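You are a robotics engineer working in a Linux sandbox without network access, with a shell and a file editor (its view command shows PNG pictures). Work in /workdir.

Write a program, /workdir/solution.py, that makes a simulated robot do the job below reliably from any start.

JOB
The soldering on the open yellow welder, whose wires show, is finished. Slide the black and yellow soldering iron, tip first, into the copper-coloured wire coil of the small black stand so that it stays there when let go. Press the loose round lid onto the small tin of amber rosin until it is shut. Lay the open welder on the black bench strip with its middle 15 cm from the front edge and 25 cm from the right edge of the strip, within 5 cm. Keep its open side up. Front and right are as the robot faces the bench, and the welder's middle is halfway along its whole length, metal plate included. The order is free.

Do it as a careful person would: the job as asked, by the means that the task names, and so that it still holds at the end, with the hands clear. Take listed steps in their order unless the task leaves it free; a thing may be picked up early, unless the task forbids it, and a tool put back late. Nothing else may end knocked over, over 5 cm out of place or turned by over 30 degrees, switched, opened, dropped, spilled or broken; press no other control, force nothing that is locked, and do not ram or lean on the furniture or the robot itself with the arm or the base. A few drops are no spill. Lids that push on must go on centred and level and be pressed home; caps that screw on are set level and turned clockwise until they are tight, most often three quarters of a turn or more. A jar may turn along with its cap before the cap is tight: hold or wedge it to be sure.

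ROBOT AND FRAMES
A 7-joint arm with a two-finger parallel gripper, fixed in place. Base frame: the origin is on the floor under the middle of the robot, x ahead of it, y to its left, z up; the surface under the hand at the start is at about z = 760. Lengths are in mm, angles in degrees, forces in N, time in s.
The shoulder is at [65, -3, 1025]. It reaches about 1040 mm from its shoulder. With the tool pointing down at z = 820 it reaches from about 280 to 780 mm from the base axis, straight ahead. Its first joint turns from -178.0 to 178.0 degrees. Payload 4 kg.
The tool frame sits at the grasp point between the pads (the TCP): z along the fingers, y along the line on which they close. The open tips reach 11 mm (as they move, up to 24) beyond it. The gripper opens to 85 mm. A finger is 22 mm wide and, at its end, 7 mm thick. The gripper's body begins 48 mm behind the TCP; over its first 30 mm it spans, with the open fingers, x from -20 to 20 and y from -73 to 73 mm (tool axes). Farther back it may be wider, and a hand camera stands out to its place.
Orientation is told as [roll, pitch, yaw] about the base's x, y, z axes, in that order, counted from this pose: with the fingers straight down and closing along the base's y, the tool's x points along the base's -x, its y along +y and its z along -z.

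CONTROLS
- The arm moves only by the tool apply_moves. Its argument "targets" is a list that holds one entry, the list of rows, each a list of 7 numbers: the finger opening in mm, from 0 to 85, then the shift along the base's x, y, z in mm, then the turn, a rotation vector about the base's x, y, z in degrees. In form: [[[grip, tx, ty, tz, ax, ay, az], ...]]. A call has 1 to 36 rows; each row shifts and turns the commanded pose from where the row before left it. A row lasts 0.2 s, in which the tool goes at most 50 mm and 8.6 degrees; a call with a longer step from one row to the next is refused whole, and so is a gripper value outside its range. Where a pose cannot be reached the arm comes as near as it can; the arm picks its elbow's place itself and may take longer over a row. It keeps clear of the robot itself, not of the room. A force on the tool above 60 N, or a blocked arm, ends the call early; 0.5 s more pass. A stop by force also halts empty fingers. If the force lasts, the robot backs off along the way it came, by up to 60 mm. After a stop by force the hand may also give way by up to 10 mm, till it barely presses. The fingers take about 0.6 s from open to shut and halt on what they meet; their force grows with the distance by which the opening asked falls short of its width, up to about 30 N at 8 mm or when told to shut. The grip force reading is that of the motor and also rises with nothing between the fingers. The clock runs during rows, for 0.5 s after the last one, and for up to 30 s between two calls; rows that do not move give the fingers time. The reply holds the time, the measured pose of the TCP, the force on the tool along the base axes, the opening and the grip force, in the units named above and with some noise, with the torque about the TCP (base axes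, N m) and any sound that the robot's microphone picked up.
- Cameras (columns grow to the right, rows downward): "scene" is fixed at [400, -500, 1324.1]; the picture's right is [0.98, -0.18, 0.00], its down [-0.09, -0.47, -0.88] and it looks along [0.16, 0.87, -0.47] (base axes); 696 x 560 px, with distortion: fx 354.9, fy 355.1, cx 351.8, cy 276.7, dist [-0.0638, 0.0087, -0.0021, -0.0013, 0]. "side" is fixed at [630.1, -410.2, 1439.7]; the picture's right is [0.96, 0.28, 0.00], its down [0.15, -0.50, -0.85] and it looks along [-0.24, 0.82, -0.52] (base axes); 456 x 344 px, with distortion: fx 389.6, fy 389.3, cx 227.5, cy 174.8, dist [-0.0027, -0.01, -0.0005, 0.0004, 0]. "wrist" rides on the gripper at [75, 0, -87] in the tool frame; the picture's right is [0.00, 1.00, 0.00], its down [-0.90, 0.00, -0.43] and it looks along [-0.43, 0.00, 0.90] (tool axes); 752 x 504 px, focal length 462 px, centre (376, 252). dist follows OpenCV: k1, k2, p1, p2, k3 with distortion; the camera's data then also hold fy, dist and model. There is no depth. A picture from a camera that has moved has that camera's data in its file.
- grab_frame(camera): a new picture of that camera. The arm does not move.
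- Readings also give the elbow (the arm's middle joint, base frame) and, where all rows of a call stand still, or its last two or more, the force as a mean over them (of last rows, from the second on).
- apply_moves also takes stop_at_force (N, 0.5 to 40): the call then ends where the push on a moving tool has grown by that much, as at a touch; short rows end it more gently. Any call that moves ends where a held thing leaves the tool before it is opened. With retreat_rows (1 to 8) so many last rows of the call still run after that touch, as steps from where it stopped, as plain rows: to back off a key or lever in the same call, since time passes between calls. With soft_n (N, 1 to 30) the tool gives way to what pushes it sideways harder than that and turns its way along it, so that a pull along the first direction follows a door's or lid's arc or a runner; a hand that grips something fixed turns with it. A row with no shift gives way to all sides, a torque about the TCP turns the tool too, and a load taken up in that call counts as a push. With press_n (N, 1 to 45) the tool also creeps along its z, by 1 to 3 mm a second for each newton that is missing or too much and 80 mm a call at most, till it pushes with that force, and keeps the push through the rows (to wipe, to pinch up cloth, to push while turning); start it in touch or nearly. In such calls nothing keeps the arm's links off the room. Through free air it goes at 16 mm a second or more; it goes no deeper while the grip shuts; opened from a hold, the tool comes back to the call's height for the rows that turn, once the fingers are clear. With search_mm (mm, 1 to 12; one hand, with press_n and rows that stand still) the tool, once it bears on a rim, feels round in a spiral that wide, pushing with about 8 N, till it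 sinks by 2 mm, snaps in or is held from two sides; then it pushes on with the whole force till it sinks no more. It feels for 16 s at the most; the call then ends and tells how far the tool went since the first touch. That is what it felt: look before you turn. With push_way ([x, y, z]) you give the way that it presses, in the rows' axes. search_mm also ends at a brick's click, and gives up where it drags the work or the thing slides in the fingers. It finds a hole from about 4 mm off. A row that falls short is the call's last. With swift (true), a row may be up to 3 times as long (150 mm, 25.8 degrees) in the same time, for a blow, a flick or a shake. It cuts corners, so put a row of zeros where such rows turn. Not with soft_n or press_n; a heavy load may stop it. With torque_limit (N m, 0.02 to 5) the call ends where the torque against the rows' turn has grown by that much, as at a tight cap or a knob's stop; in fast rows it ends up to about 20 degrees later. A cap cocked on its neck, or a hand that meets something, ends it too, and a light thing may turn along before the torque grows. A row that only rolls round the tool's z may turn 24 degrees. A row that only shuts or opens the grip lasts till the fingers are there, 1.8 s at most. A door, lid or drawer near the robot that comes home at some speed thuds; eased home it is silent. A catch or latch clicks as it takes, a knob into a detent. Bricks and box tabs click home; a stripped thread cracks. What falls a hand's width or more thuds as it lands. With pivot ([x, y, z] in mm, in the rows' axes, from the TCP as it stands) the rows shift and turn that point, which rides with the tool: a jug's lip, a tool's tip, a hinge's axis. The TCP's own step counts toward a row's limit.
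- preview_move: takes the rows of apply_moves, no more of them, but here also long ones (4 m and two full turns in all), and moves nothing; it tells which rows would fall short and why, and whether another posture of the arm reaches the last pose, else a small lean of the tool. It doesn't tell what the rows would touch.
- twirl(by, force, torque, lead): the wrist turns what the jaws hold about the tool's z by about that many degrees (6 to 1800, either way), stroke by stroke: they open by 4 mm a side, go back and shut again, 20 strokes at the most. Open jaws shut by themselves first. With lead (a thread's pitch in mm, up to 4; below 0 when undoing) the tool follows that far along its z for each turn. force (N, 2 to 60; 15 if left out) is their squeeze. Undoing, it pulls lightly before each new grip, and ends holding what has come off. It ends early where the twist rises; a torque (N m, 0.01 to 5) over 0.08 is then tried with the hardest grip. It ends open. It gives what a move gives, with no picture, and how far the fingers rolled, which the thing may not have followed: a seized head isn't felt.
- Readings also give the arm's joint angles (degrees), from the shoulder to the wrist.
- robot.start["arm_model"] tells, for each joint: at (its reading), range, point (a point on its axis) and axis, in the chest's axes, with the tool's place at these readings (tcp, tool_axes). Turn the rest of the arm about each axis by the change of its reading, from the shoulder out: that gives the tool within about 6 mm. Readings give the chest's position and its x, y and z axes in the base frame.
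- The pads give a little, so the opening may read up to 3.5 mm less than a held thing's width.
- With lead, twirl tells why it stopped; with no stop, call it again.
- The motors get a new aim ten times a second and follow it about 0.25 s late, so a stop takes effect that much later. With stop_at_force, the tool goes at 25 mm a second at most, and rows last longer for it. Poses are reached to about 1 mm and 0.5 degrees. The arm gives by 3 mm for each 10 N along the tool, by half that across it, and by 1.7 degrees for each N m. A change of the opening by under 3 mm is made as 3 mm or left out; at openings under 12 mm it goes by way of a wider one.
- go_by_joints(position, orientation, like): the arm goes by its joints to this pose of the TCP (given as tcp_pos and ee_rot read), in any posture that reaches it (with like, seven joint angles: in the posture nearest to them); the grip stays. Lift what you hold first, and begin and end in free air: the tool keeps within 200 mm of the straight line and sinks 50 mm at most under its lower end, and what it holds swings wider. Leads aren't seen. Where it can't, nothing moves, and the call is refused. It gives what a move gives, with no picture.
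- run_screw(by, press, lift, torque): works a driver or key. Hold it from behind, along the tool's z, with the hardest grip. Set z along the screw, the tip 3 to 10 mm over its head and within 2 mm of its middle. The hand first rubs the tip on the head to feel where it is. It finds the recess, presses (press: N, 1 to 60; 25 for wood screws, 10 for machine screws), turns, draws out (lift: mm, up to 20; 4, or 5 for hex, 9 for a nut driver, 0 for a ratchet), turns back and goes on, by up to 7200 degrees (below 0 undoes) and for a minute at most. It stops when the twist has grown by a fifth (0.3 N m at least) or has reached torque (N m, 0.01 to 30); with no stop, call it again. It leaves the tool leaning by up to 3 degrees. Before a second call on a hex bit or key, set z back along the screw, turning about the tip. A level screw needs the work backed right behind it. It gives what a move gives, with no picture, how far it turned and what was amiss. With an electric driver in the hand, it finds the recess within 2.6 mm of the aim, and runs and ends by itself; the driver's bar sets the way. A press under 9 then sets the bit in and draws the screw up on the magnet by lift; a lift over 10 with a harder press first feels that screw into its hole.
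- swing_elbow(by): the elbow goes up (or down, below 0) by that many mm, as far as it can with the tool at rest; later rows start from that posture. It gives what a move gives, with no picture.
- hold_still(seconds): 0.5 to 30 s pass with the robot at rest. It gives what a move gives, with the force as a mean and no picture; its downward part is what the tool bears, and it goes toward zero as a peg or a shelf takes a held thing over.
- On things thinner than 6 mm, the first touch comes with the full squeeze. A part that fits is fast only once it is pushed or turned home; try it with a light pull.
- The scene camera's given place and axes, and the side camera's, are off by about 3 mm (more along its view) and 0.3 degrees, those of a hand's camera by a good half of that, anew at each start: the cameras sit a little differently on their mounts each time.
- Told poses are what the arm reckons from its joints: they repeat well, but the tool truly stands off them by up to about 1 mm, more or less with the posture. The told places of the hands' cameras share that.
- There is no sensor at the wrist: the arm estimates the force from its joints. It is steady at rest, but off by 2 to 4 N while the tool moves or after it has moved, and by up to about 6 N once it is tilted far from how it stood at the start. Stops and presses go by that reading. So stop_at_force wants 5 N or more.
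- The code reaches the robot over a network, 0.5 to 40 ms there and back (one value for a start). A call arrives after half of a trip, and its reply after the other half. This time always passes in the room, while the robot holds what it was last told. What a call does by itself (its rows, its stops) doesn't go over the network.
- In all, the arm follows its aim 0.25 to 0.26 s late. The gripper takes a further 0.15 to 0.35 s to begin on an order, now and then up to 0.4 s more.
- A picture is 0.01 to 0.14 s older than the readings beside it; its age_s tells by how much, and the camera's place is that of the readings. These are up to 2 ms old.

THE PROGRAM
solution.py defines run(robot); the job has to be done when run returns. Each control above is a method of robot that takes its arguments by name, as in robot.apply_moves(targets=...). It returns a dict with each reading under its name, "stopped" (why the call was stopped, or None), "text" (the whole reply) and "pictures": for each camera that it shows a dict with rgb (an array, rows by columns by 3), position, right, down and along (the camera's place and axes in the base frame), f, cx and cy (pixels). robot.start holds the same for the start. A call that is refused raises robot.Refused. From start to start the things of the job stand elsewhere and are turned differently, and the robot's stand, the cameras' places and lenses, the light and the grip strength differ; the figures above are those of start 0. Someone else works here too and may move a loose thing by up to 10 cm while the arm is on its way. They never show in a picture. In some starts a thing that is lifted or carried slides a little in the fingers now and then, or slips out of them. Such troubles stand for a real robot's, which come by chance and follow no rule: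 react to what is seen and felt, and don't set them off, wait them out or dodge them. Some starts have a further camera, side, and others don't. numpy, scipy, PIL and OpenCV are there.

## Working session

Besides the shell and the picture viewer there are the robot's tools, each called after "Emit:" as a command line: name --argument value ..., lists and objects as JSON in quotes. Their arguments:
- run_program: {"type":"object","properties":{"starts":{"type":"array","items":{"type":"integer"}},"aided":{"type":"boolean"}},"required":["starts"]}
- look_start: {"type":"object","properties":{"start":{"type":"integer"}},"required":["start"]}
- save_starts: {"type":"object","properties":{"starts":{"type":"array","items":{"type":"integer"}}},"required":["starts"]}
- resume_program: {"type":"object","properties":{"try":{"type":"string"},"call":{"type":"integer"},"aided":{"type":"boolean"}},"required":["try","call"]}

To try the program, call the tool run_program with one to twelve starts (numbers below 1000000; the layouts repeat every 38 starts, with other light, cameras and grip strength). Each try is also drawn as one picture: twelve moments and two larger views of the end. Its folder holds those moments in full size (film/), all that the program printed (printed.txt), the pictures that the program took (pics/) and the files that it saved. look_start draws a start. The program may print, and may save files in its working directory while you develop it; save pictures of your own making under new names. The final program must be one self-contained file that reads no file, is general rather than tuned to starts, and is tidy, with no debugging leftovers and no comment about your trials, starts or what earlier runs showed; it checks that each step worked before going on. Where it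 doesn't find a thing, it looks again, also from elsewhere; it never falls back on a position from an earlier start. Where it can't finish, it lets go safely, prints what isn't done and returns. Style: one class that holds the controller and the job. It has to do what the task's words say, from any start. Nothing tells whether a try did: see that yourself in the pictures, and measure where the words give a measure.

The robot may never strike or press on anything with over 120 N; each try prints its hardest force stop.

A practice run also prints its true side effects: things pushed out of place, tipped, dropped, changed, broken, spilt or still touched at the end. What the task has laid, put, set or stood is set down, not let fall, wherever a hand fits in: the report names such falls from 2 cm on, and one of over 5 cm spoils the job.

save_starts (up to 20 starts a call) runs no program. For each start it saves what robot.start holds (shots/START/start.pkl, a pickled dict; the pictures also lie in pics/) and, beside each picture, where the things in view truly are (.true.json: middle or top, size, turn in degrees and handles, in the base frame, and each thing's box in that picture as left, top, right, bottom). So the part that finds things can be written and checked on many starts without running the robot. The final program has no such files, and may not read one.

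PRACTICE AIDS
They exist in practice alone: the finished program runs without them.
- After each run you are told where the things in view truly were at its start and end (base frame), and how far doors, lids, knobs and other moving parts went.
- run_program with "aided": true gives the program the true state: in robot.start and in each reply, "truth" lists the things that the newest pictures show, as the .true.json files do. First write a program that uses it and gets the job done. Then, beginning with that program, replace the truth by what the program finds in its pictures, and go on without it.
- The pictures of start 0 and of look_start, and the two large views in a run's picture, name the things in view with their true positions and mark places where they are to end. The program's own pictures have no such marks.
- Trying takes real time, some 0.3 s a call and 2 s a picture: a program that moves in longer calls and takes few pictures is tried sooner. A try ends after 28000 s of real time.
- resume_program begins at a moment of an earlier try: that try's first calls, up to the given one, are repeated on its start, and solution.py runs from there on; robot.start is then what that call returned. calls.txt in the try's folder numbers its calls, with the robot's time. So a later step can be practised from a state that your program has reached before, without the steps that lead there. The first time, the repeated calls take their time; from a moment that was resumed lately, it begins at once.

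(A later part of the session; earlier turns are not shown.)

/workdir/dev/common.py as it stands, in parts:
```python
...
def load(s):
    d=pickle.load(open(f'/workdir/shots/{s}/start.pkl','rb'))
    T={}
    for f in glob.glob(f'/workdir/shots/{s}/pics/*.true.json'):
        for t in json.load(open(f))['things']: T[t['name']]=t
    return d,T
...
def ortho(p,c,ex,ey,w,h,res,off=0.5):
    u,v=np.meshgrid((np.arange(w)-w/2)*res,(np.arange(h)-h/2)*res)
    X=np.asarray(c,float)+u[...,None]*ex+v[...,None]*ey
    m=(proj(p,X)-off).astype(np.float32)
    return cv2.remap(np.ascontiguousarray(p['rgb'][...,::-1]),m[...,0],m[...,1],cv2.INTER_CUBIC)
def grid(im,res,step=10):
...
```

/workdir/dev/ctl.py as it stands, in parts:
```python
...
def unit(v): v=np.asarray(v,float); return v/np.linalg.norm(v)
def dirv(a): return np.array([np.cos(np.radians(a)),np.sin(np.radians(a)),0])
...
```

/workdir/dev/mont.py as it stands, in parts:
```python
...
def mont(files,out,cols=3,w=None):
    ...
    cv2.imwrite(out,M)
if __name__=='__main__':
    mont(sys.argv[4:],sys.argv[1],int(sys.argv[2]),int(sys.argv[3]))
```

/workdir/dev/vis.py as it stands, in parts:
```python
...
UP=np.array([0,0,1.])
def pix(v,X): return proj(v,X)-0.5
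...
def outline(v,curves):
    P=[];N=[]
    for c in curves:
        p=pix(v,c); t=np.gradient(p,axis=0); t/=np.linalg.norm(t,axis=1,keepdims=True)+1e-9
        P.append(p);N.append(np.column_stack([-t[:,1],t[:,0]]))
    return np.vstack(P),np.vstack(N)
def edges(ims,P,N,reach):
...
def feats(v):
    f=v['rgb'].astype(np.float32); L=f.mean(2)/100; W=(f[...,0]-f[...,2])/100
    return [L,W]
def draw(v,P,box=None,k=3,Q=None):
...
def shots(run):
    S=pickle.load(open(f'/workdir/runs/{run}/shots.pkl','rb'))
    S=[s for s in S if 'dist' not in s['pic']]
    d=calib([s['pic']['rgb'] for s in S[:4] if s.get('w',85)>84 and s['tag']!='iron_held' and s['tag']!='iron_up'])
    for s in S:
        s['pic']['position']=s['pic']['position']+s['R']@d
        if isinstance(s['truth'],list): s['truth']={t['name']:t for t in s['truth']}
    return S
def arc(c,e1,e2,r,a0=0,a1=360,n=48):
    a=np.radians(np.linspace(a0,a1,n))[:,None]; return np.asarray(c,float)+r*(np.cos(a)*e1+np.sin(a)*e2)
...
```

View /workdir/pics/a.png

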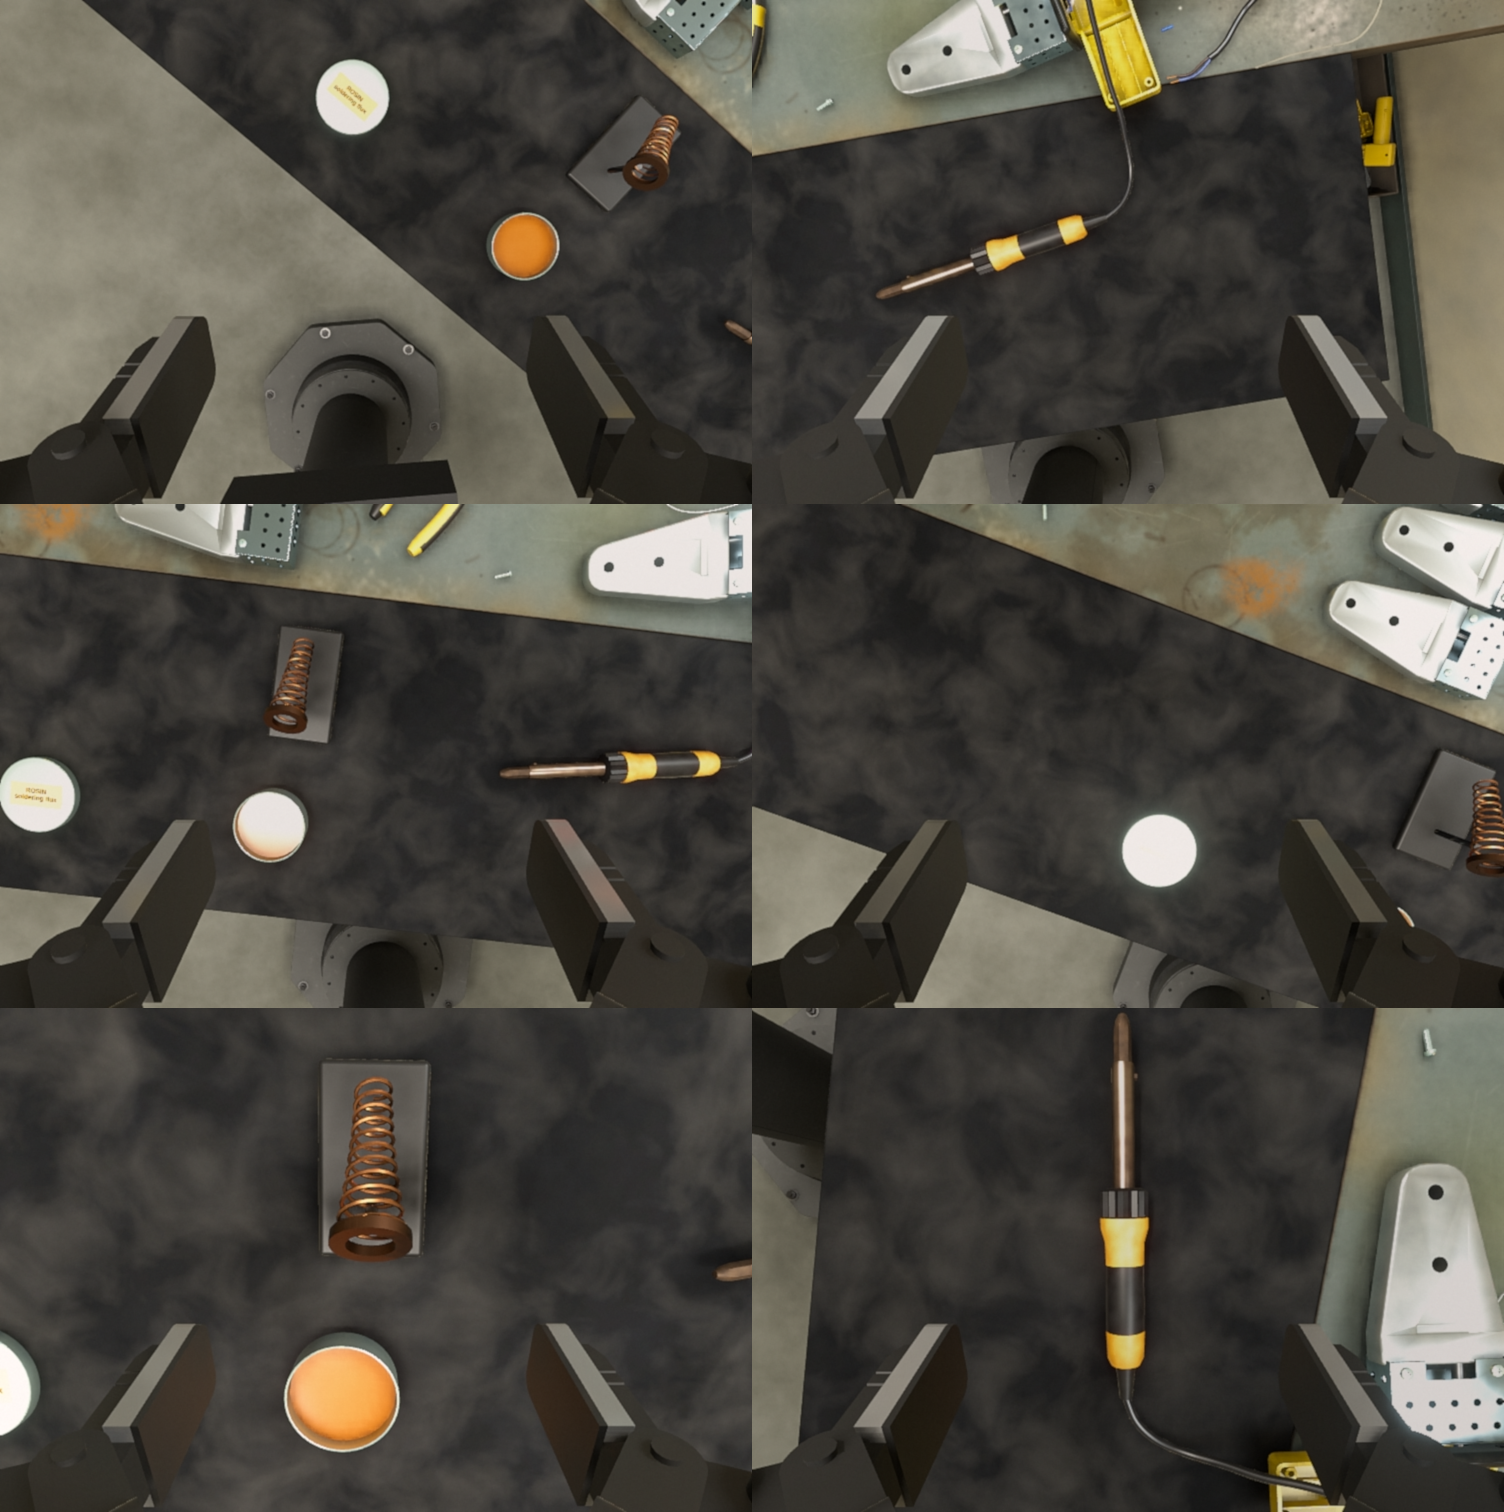

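View /workdir/pics/b.png

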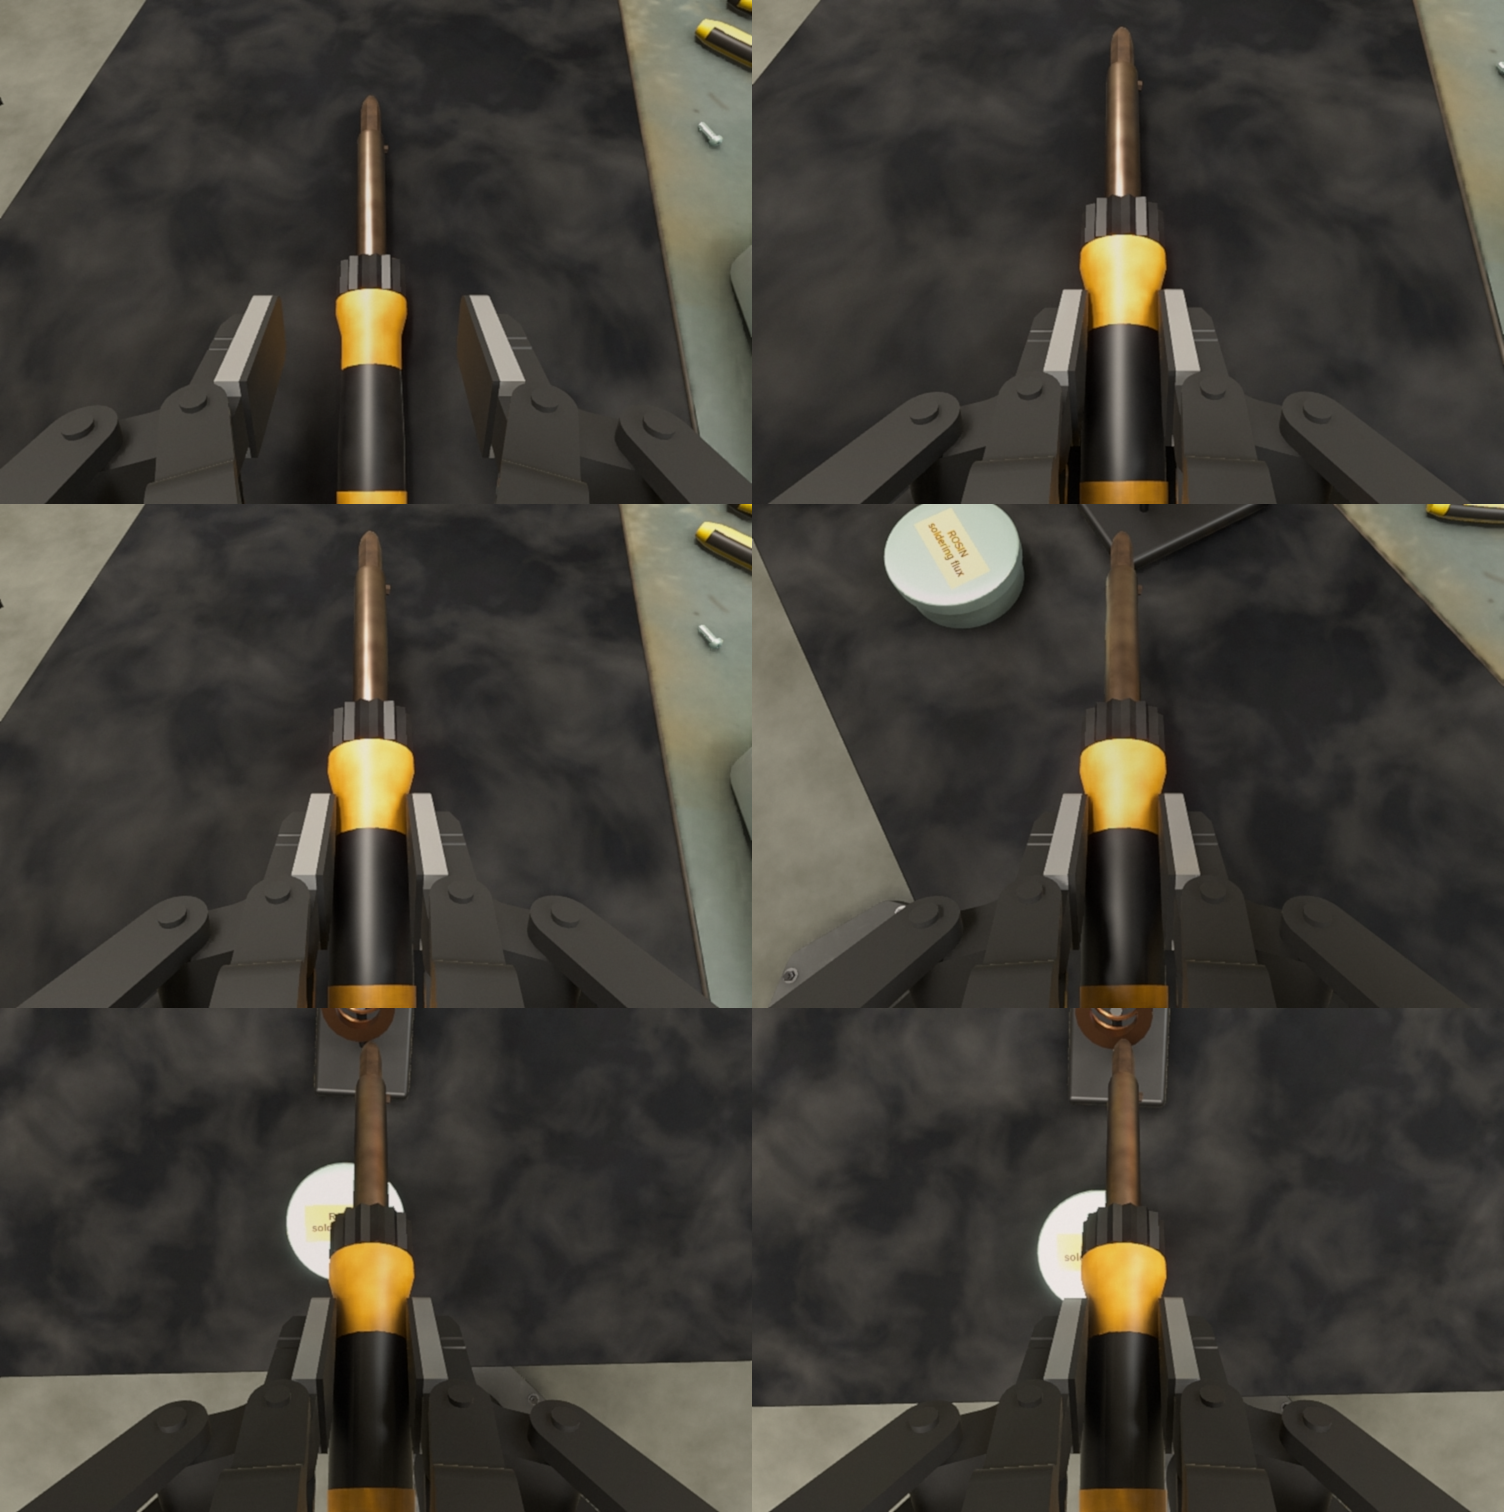

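```bash
cd /workdir/runs; ls 005_start3; for s in 3 6 8; do echo == $s; grep -n -B2 -A2 "left the tool" 005_start$s/printed.txt 005_start$s/log.txt 2>/dev/null | cut -c1-230; done
```

```text
calls.txt
film
film.png
pics
printed.txt
shots.pkl
solution.py
== 3
005_start3/printed.txt-16-21.7 still [400.9 369.4 778. ] err [ 0.9 -0.6 -0.5] F [-0.8 -0.3  1.1] w 85.3 0.1  
005_start3/printed.txt-17-23.5 grip [400.8 369.5 778.2] err [ 0.8 -0.5 -0.3] F [-0.3 -0.8  1.4] w 65.6 29.8 rosin tin lid rel [-0.1 -1.  14.2] z 764.0 yaw -90.0 tilt 0 
005_start3/printed.txt:18:24.9 go [400.7 369.8 814.6] err [ 0.7 -0.2 -0.4] F [-1.1  0.7  1.7] w 54.4 0.1 rosin tin lid rel [12.5 -0.7 50.6] z 764.0 yaw -80.0 tilt 0 !! stopped in row 4: the held thing left the tool; the commanded 
005_start3/printed.txt-19-26.6 go [416.5 441.5 814.5] err [-0.6 -0.5 -0.5] F [-0.3 -1.9  0.3] w 0.0 23.0 rosin tin lid rel [-53.3  31.9  50.4] z 764.0 yaw -80.0 tilt 0 
005_start3/printed.txt-20-29.2 go [459.2 544.7 803.1] err [-0.3 -0.8  0.1] F [-0.5  1.1 -0.1] w 0.0 23.6 rosin tin lid rel [-160.5   63.3   38.8] z 764.0 yaw -80.0 tilt 0 
--
005_start3/printed.txt-40-62.4 grip [ 487.9 -163.1  786. ] err [0.3 0.4 0. ] F [-1.  -0.7  6. ] w 20.4 30.2 soldering iron rel [26.7 -0.5 34.5] z 773.0 yaw 10.0 tilt 92 
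005_start3/printed.txt-41-63.8 go [ 488.  -162.8  819.5] err [ 0.4  0.7 -1.5] F [-1.2  0.8  1.8] w 20.4 29.6 soldering iron rel [27.6 -0.4 34.5] z 807.0 yaw 10.0 tilt 92 
005_start3/printed.txt:42:65.1 go [ 488.2 -162.6  890. ] err [ 0.6  0.9 -1. ] F [-1.   1.1  1.8] w 0.0 24.4 soldering iron rel [-20.1   1.3 125. ] z 776.0 yaw 17.0 tilt 88 !! stopped in row 5: the held thing left the tool; the com
005_start3/printed.txt-43-68.9 go [363.1 152.1 933.9] err [ 0.1 -0.2  0.5] F [-0.3  0.9  2.2] w 0.0 24.2 soldering iron rel [119.9 260.7 162.7] z 773.0 yaw 19.0 tilt 92 
005_start3/printed.txt-44-71.1 in [384.3 151.8 920.1] err [ 0.4 -0.1  0.3] F [1.2 1.9 0.8] w 0.0 24.8 soldering iron rel [100.1 261.5 146.5] z 773.0 yaw 19.0 tilt 92 
== 6
005_start6/printed.txt-41-57.9 grip [425.7 266.3 786.1] err [0.7 1.  0.1] F [ 1.8  0.9 -0.1] w 19.9 39.6 soldering iron rel [26.8  0.  34.6] z 773.0 yaw 54.0 tilt 92 
005_start6/printed.txt-42-59.2 go [425.  266.1 820.3] err [ 0.   0.8 -0.7] F [ 1.9  0.4 -2.4] w 19.9 39.9 soldering iron rel [27.  0. 35.] z 807.0 yaw 54.0 tilt 92 
005_start6/printed.txt:43:60.4 go [425.2 265.6 890.2] err [ 0.2  0.3 -0.8] F [ 0.4  0.6 -1.5] w 0.0 32.2 soldering iron rel [-26.7   0.6 124.2] z 773.0 yaw 63.0 tilt 91 !! stopped in row 5: the held thing left the tool; the comman
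005_start6/printed.txt-44-64.1 go [112.9 399.  933.4] err [-0.4 -0.9  0. ] F [-0.6 -0.2  0.3] w 0.0 32.1 soldering iron rel [123.9 264.9 161.8] z 773.0 yaw 63.0 tilt 92 
005_start6/printed.txt-45-66.2 in [127.7 414.2 919.5] err [-0.7 -0.3 -0.2] F [ 1.6 -0.8  0.1] w 0.0 32.0 soldering iron rel [102.3 265.7 147.8] z 773.0 yaw 63.0 tilt 92 
== 8
005_start8/printed.txt-40-58.9 go [565.1 264.9 784.9] err [-0.9 -0.4 -1.1] F [-1.2 -1.3  0.3] w 50.6 0.2  
005_start8/printed.txt-41-60.5 grip [565.3 264.6 786.1] err [-0.7 -0.7  0.1] F [-0.8 -1.9  1.4] w 20.5 34.6 soldering iron rel [26.5  0.4 34.3] z 773.0 yaw 54.0 tilt 92 
005_start8/printed.txt:42:61.8 go [566.2 265.2 820.7] err [ 0.2 -0.1 -0.3] F [-1.3  0.   0.5] w 0.0 26.6 soldering iron rel [ 2.1 23.4 59.5] z 773.0 yaw 52.0 tilt 92 !! stopped in row 4: the held thing left the tool; the commanded
005_start8/printed.txt-43-63.4 go [565.6 264.7 891. ] err [-0.6 -0.5  0.3] F [-0.4 -0.4  2.6] w 0.0 26.1 soldering iron rel [-38.1  24.1 117.2] z 773.0 yaw 52.0 tilt 92 
005_start8/printed.txt-44-67.1 go [253.7 399.4 932.7] err [-0.8 -0.7 -0.2] F [-1.3  0.1 -0.1] w 0.0 26.3 soldering iron rel [147.8 274.7 159.7] z 773.0 yaw 52.0 tilt 92 
```

```bash
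cd /workdir/dev; cat > t7.py <<'E'
from vis import *
S=shots('003_start0')
print([s['tag'] for s in S])
ims=[]
for run,tags in (('003_start0',('iron',)),('006_start1',('iron','iron_pre')),('006_start8',('iron','iron_pre'))):
  for s in shots(run):
    if s['tag'] in tags:
        I=s['truth']['soldering iron']; a=dirv(I['yaw']+90)+[0,0,0.035]
        im=ortho(s['pic'],I['centre'],a,dirv(I['yaw']),1400,200,0.16)
        ims.append(grid((255*(im/255.)**0.7).astype(np.uint8),0.16)); print(run,s['tag'],I, s['pic']['position'])
mont(ims,'../pics/a.png',1)
E
python3 t7.py
```

```text
['a', 'stand', 'stand', 'stand', 'stand', 'stand', 'iron', 'tin', 'tin', 'lid', 'lid', 'welder', 'welder']
003_start0 iron {'name': 'soldering iron', 'centre': [462.0, 290.0, 773.0], 'size': [26.0, 26.0, 202.0], 'yaw': 54.0, 'tilt': 92, 'foot_top_z': [755.0, 792.0]} [ 464.4   289.43 1032.98]
006_start1 iron {'name': 'soldering iron', 'centre': [497.0, 325.0, 773.0], 'size': [26.0, 26.0, 202.0], 'yaw': 54.0, 'tilt': 92, 'foot_top_z': [755.0, 792.0]} [ 498.61  325.62 1022.18]
006_start1 iron_pre {'name': 'soldering iron', 'centre': [497.0, 325.0, 773.0], 'size': [26.0, 26.0, 202.0], 'yaw': 54.0, 'tilt': 92, 'foot_top_z': [755.0, 792.0]} [555.03 285.21 930.63]
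006_start8 iron {'name': 'soldering iron', 'centre': [532.0, 290.0, 773.0], 'size': [26.0, 26.0, 202.0], 'yaw': 54.0, 'tilt': 92, 'foot_top_z': [755.0, 792.0]} [ 532.18  290.08 1017.99]
006_start8 iron_pre {'name': 'soldering iron', 'centre': [532.0, 290.0, 773.0], 'size': [26.0, 26.0, 202.0], 'yaw': 54.0, 'tilt': 92, 'foot_top_z': [755.0, 792.0]} [587.38 250.28 927.4 ]
```

View /workdir/pics/a.png

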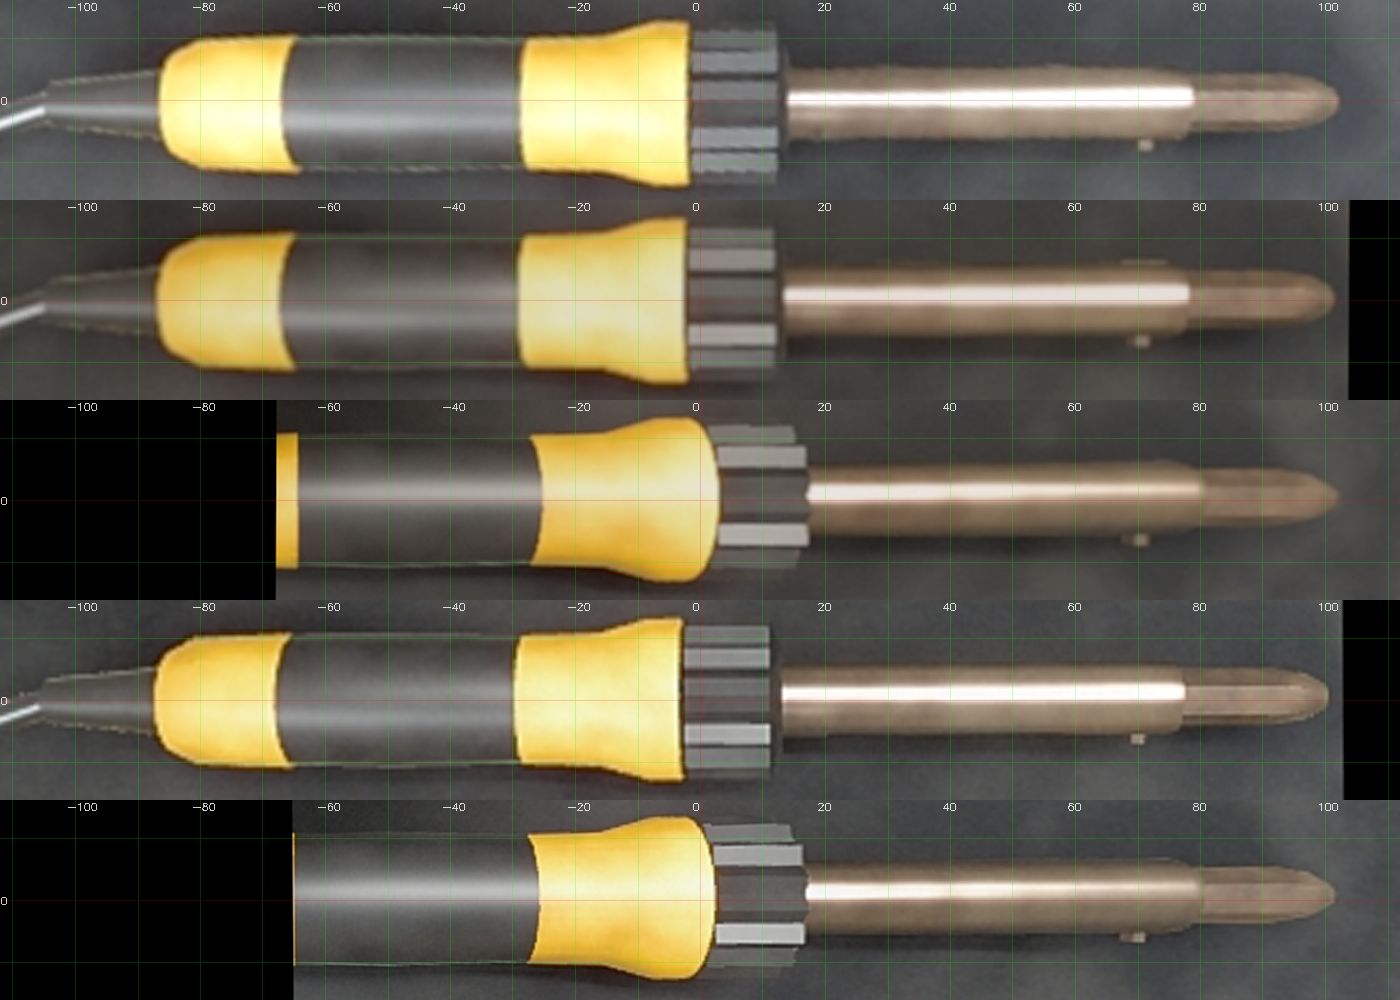

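```bash
cd /workdir/dev; cat > cache.py <<'E'
from vis import *
def cshots(run):
    f=f'/tmp/{run}.pkl'
    if not os.path.exists(f): pickle.dump(shots(run),open(f,'wb'))
    return pickle.load(open(f,'rb'))
E
cat > t8.py <<'E'
from cache import *
def axis(az,el): return dirv(az)*np.cos(np.radians(el))+UP*np.sin(np.radians(el))
def iron(x,v,g):
    c=x[:3]; a=axis(x[3],x[4]); w=v['position']-c; wa=w@a; e1=w-wa*a; d=np.linalg.norm(e1); e1=e1/d; e2=np.cross(a,e1)
    def flank(t,r):
        t=np.asarray(t,float); r=np.asarray(r,float)
        k=np.clip((r+np.gradient(r,t)*(wa-t))/d,-1,1)[:,None]
        return [c+t[:,None]*a+r[:,None]*(k*e1+s*np.sqrt(1-k*k)*e2) for s in(-1,1)]
    r0,t1,r1,t2,r2,rs,rt,tt,re=g
    C=[arc(c,e1,e2,r0,-65,65,20),arc(c+t1*a,e1,e2,r1,-65,65,20),arc(c+t2*a,e1,e2,r2,-65,65,20)]
    C+=flank(np.linspace(-4,-1.5,4),[r0]*4)+flank(np.linspace(-24,-17,6),[r1]*6)+flank(np.linspace(-68,-64,4),[r2]*4)
    C+=flank(np.linspace(28,66,16),[rs]*16)+flank(np.linspace(85,92,4),[rt]*4)
    b=c+(tt-re)*a; ray=unit(b-v['position']); C+=[arc(b,unit(a-(a@ray)*ray),e2,re,-50,50,7)]
    return C
runs=sorted(r for r in os.listdir('../runs') if r[:3] in('005','006'))
D=[]
for r in runs:
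    S=[s for s in cshots(r) if s['tag'] in('iron','iron_pre')][:2]
    I=S[1]['truth']['soldering iron']; a=axis(I['yaw']+90,2)
    D.append(([s['pic'] for s in S],np.r_[I['centre']-2*a,I['yaw']+90,2]))
g=np.array([13,-26,10.5,-63,10.7,5.5,4.4,103,2.2]); X=np.array([d[1] for d in D])
if __name__=='__main__':
  for reach in(4,2,2):
    M=[]
    for (V,_),x in zip(D,X):
        m=[]
        for v in V:
            P,N=outline(v,iron(x,v,g)); Q,b=edges([feats(v)[1]],P,N,reach); m.append((v,Q,N,np.minimum(b/0.02,1)))
        M.append(m)
    def res(z):
        g=z[:9]; X=z[9:].reshape(-1,5)
        return np.concatenate([((pix(v,np.vstack(iron(x,v,g)))-Q)*N).sum(1)*w for m,x in zip(M,X) for v,Q,N,w in m])
    o=least_squares(res,np.r_[g,X.ravel()],loss='cauchy',f_scale=reach/4,max_nfev=15); g=o.x[:9]; X=o.x[9:].reshape(-1,5)
    print(g,np.median(np.abs(o.fun)))
  print(X-np.array([d[1] for d in D]))
E
time python3 t8.py
```

```text
[ 12.79 -25.56  10.35 -61.87  10.49   5.27   4.48 103.34   2.7 ] 0.2946890967075052
[ 12.8  -25.57  10.35 -61.87  10.48   5.24   4.49 103.36   2.63] 0.2789763111099575
[ 12.8  -25.57  10.35 -61.87  10.48   5.25   4.49 103.37   2.7 ] 0.2791792052907373
[[-0.06 -0.16  0.71  0.18 -0.41]
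 [ 0.06  0.39  0.28  0.12 -0.2 ]
 [ 0.83 -0.06  1.3   0.24 -0.52]
 [-0.47 -0.68  0.59  0.24 -0.47]
 [ 0.16 -0.72  0.61  0.31 -0.68]
 [-0.04 -0.05  1.22  0.34 -0.11]
 [ 0.2  -0.23 -0.21  0.19 -0.1 ]
 [ 0.21  0.03  0.72  0.15 -0.79]
 [ 0.24  0.51  0.49  0.15 -0.46]
 [ 0.4  -0.67 -0.08  0.24 -0.24]]
real	0m16.124s
user	0m17.940s
sys	0m0.593s
```

```bash
cd /workdir/dev; cat > t9.py <<'E'
from t8 import *
g=np.array([12.8,-25.6,10.35,-61.95,10.5,5.3,4.5,103.5,2.7])
ims=[]
for r,(V,x0) in zip(runs,D):
    x,e,M=fit(V,lambda x,v:iron(x,v,g),x0,(4,2,2),ch=(1,)); tip0=x[:3]+103.5*axis(*x[3:]); print(r,x,e)
    for s in cshots(r):
        if s['tag'] in('iron_pre','iron_grip','iron_up','iron_mid','iron_aim') and s['w']>15:
            v=s['pic']
            if s['tag'] not in('iron_pre','iron_grip'):
                a=s['R']@aT; x=np.r_[s['p']+s['R']@cT,np.degrees(np.arctan2(a[1],a[0])),np.degrees(np.arcsin(a[2]))]
            x,e,M=fit([v],lambda x,v:iron(x,v,g),x,(12,6,3,2,2),ch=(1,))
            a=axis(*x[3:]); tip=x[:3]+103.5*a; cT=s['R'].T@(x[:3]-s['p']); aT=s['R'].T@a
            print('  ',s['tag'].ljust(10),'c',cT,'tip',cT+103.5*aT,'pitch %.2f e %.2f'%(np.degrees(np.arctan2(aT[2],aT[0])),e), tip-tip0 if s['tag'] in('iron_pre','iron_grip') else '')
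            if s['tag']=='iron_mid': ims.append(draw(v,outline(v,iron(x,v,g))[0],(310,10,435,504),3,M[0][0]))
mont(ims,'../pics/a.png',4)
E
python3 t9.py
```

```text
005_start1 [498.52 323.69 773.38 144.18   1.55] 0.18552489930376864
   iron_pre   c [ 4.92  0.53 61.84] tip [ 90.91   0.34 119.43] pitch 33.81 e 0.18 [ 0.04  0.03 -0.48]
   iron_grip  c [25.01 -0.1  33.  ] tip [111.34  -0.4   90.09] pitch 33.48 e 0.24 [-0.53 -0.74  0.28]
   iron_up    c [25.55  0.03 32.77] tip [112.49  -0.19  88.92] pitch 32.85 e 0.28 
   iron_aim   c [23.32 -0.42 35.86] tip [104.75  -1.48  99.73] pitch 38.11 e 0.23 
005_start3 [ 481.35 -123.55  772.98   99.13    1.77] 0.3650962643508595
   iron_pre   c [ 4.8  -0.79 62.1 ] tip [ 88.98  -1.18 122.32] pitch 35.58 e 0.31 [ 0.08 -0.02 -5.73]
   iron_grip  c [25.72  0.04 33.69] tip [111.21  -0.39  92.03] pitch 34.31 e 0.29 [ 0.33  0.39 -2.02]
   iron_up    c [25.88 -0.04 33.38] tip [111.84  -0.28  91.03] pitch 33.85 e 0.18 
005_start4 [ 532.14 -124.    773.98   99.24    1.45] 0.29726322748640627
   iron_pre   c [ 5.4  -0.02 61.01] tip [ 91.46  -1.11 118.51] pitch 33.75 e 0.24 [ 0.04 -0.04 -1.36]
   iron_grip  c [25.53 -0.09 32.38] tip [112.46  -0.46  88.55] pitch 32.87 e 0.19 [-0.13  0.16  1.12]
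   iron_up    c [25.34  0.08 31.99] tip [112.49  -0.42  87.81] pitch 32.64 e 0.25 
   iron_aim   c [23.92 -0.23 33.95] tip [109.14  -1.13  92.68] pitch 34.58 e 0.27 
005_start6 [392.11 288.17 773.27 144.24   1.49] 0.24858326229116934
   iron_pre   c [ 5.94 -1.5  61.12] tip [ 92.59  -2.23 117.73] pitch 33.16 e 0.20 [-0.    0.07  0.75]
   iron_grip  c [26.   -0.45 33.38] tip [112.63  -0.88  90.02] pitch 33.18 e 0.26 [0.98 1.99 0.5 ]
   iron_up    c [26.13 -0.42 33.09] tip [112.73  -0.84  89.78] pitch 33.21 e 0.25 
005_start8 [533.75 288.13 773.28 144.31   1.29] 0.3762631367652533
   iron_pre   c [ 5.14  0.55 62.08] tip [ 90.8    0.36 120.17] pitch 34.15 e 0.24 [ 0.17  0.08 -2.22]
   iron_grip  c [24.52  0.3  33.62] tip [110.08   0.75  91.85] pitch 34.24 e 0.31 [ 0.12  0.11 -2.37]
005_start9 [498.56 253.8  773.91 144.33   1.87] 0.306561516686673
   iron_pre   c [ 5.61  0.54 60.24] tip [ 92.43  -0.22 116.59] pitch 32.98 e 0.18 [0.05 0.02 0.34]
   iron_grip  c [25.42 -0.28 33.26] tip [112.19  -0.99  89.68] pitch 33.03 e 0.22 [-0.85 -1.15  0.11]
   iron_up    c [25.72 -0.38 32.74] tip [112.57  -0.95  89.04] pitch 32.95 e 0.29 
   iron_aim   c [24.53 -0.67 34.11] tip [109.91  -1.41  92.59] pitch 34.41 e 0.40 
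006_start1 [498.78 323.62 772.62 144.19   1.85] 0.2781596726362582
   iron_pre   c [-14.89  -0.56  55.38] tip [ 46.63  -1.22 138.61] pitch 53.53 e 0.14 [ 0.24 -0.27  0.13]
   iron_grip  c [14.16 -0.36 36.58] tip [ 76.03  -1.11 119.55] pitch 53.29 e 0.25 [0.16 0.53 0.3 ]
   iron_up    c [14.31 -0.45 36.45] tip [ 76.18  -1.22 119.42] pitch 53.29 e 0.25 
   iron_mid   c [13.91 -0.5  36.69] tip [ 75.57  -1.69 119.81] pitch 53.43 e 0.28 
   iron_aim   c [13.28 -0.27 36.81] tip [ 72.8   -0.98 121.48] pitch 54.90 e 0.32 
006_start21 [463.77 217.9  773.51 144.14   1.18] 0.262742362013744
   iron_pre   c [-14.01   0.7   55.77] tip [ 47.1    0.42 139.3 ] pitch 53.81 e 0.16 [-0.05  0.01  0.1 ]
   iron_grip  c [13.87 -0.05 36.38] tip [ 75.12  -0.23 119.82] pitch 53.72 e 0.24 [-0.37 -0.46 -0.09]
   iron_up    c [13.88 -0.28 36.09] tip [ 75.05  -0.45 119.58] pitch 53.77 e 0.26 
   iron_mid   c [13.88  0.07 35.88] tip [ 75.05  -0.25 119.36] pitch 53.77 e 0.16 
   iron_aim   c [13.46  0.14 36.51] tip [ 73.22   0.09 121.02] pitch 54.73 e 0.41 
006_start3 [ 481.54 -123.44  773.26   99.14    1.44] 0.3713943161258847
   iron_pre   c [-15.08   1.29  57.56] tip [ 47.97   1.22 139.64] pitch 52.47 e 0.22 [-0.19  0.92 -0.26]
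   iron_grip  c [14.7   0.08 36.24] tip [ 76.17  -0.25 119.51] pitch 53.56 e 0.36 [-0.33 -0.15  0.6 ]
   iron_up    c [14.47 -0.2  36.11] tip [ 75.97  -0.41 119.36] pitch 53.54 e 0.40 
   iron_mid   c [14.    0.04 36.16] tip [ 75.57  -0.29 119.36] pitch 53.50 e 0.40 
   iron_aim   c [13.96  0.32 36.58] tip [ 74.99   0.09 120.18] pitch 53.87 e 0.50 
006_start8 [534.   288.16 772.76 144.24   1.7 ] 0.2469693393721972
   iron_pre   c [-16.3    0.56  57.36] tip [ 46.12   0.76 139.92] pitch 52.91 e 0.22 [-0.47  0.16 -0.27]
   iron_grip  c [13.77 -0.16 35.92] tip [ 75.13   0.02 119.27] pitch 53.64 e 0.26 [-0.5  -0.71  0.25]
   iron_up    c [13.96 -0.09 35.96] tip [ 75.34   0.11 119.3 ] pitch 53.63 e 0.30 
   iron_mid   c [13.02 -0.2  36.64] tip [ 72.68  -0.5  121.22] pitch 54.80 e 0.37 
   iron_aim   c [12.65 -0.13 37.14] tip [ 71.85  -0.51 122.04] pitch 55.11 e 0.31 
```

View /workdir/pics/a.png

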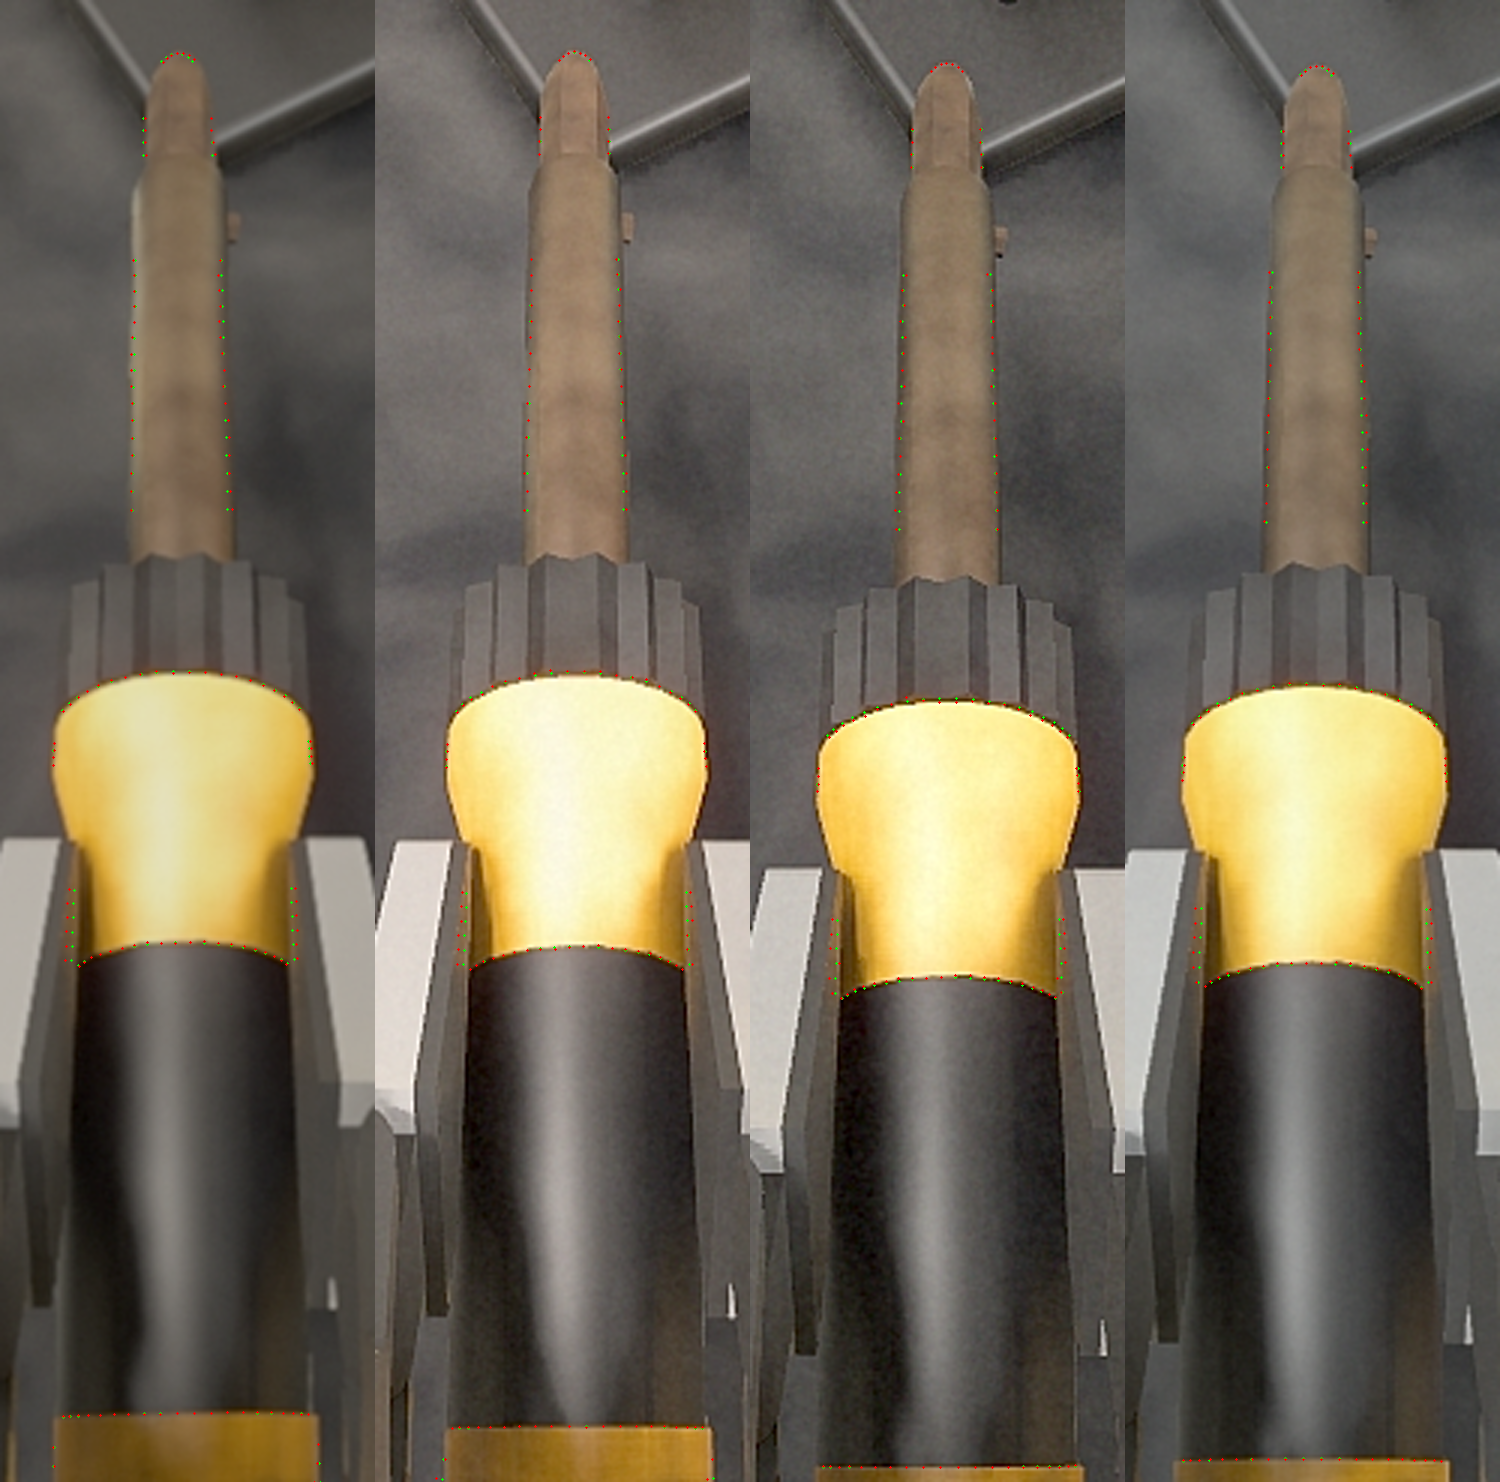

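```bash
cd /workdir/dev; cat > t10.py <<'E'
from cache import *
ims=[]
for s in range(38):
    d,T=load(s); f=d['pictures']['wrist']['rgb']; ims.append(f[...,::-1].copy())
    L=f.mean(2); m=(L>np.percentile(L,10))&(L<np.percentile(L,35)); c=f[m].mean(0); print(s,(c/c.mean()).round(2),int(c.mean()),end=' | ')
mont(ims[:36],'../pics/a.png',6,250)
ims=[]
for r in('005_start3','006_start8','005_start9'):
    ims+=[s['pic']['rgb'][...,::-1].copy() for s in cshots(r) if s['tag'] in('welder','welder_pre','welder_end')]
mont(ims,'../pics/b.png',3,560)
E
python3 t10.py
```

```text
0 [0.98 1.   1.02] 58 | 1 [1.05 1.01 0.94] 49 | 2 [1.06 1.   0.94] 46 | 3 [1.04 1.   0.95] 48 | 4 [1.07 0.99 0.94] 46 | 5 [1.02 1.01 0.97] 50 | 6 [1.04 1.02 0.94] 41 | 7 [0.97 1.   1.03] 50 | 8 [1.01 1.02 0.97] 52 | 9 [1.1 1.  0.9] 45 | 10 [1.08 1.01 0.9 ] 50 | 11 [1.   1.01 0.99] 54 | 12 [1.06 1.   0.94] 46 | 13 [1.08 1.02 0.9 ] 52 | 14 [0.97 1.01 1.02] 51 | 15 [1.15 0.99 0.86] 52 | 16 [1.02 1.01 0.96] 45 | 17 [1.07 1.   0.93] 44 | 18 [1.07 1.02 0.92] 40 | 19 [1.01 1.   0.99] 52 | 20 [1.03 1.02 0.95] 51 | 21 [1.06 1.   0.94] 52 | 22 [1.   0.99 1.01] 53 | 23 [1.02 0.99 0.99] 51 | 24 [1.01 1.   0.99] 50 | 25 [1.03 1.01 0.96] 45 | 26 [1.06 1.   0.94] 46 | 27 [0.98 1.01 1.01] 38 | 28 [0.98 1.01 1.01] 45 | 29 [1.01 0.99 1.  ] 53 | 30 [1.11 1.02 0.87] 42 | 31 [0.97 1.   1.03] 60 | 32 [1.05 1.01 0.94] 57 | 33 [1.06 1.   0.94] 42 | 34 [1.03 1.01 0.97] 46 | 35 [1.02 1.   0.98] 56 | 36 [1.01 1.   0.99] 57 | 37 [1.08 1.01 0.91] 53 | 
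```

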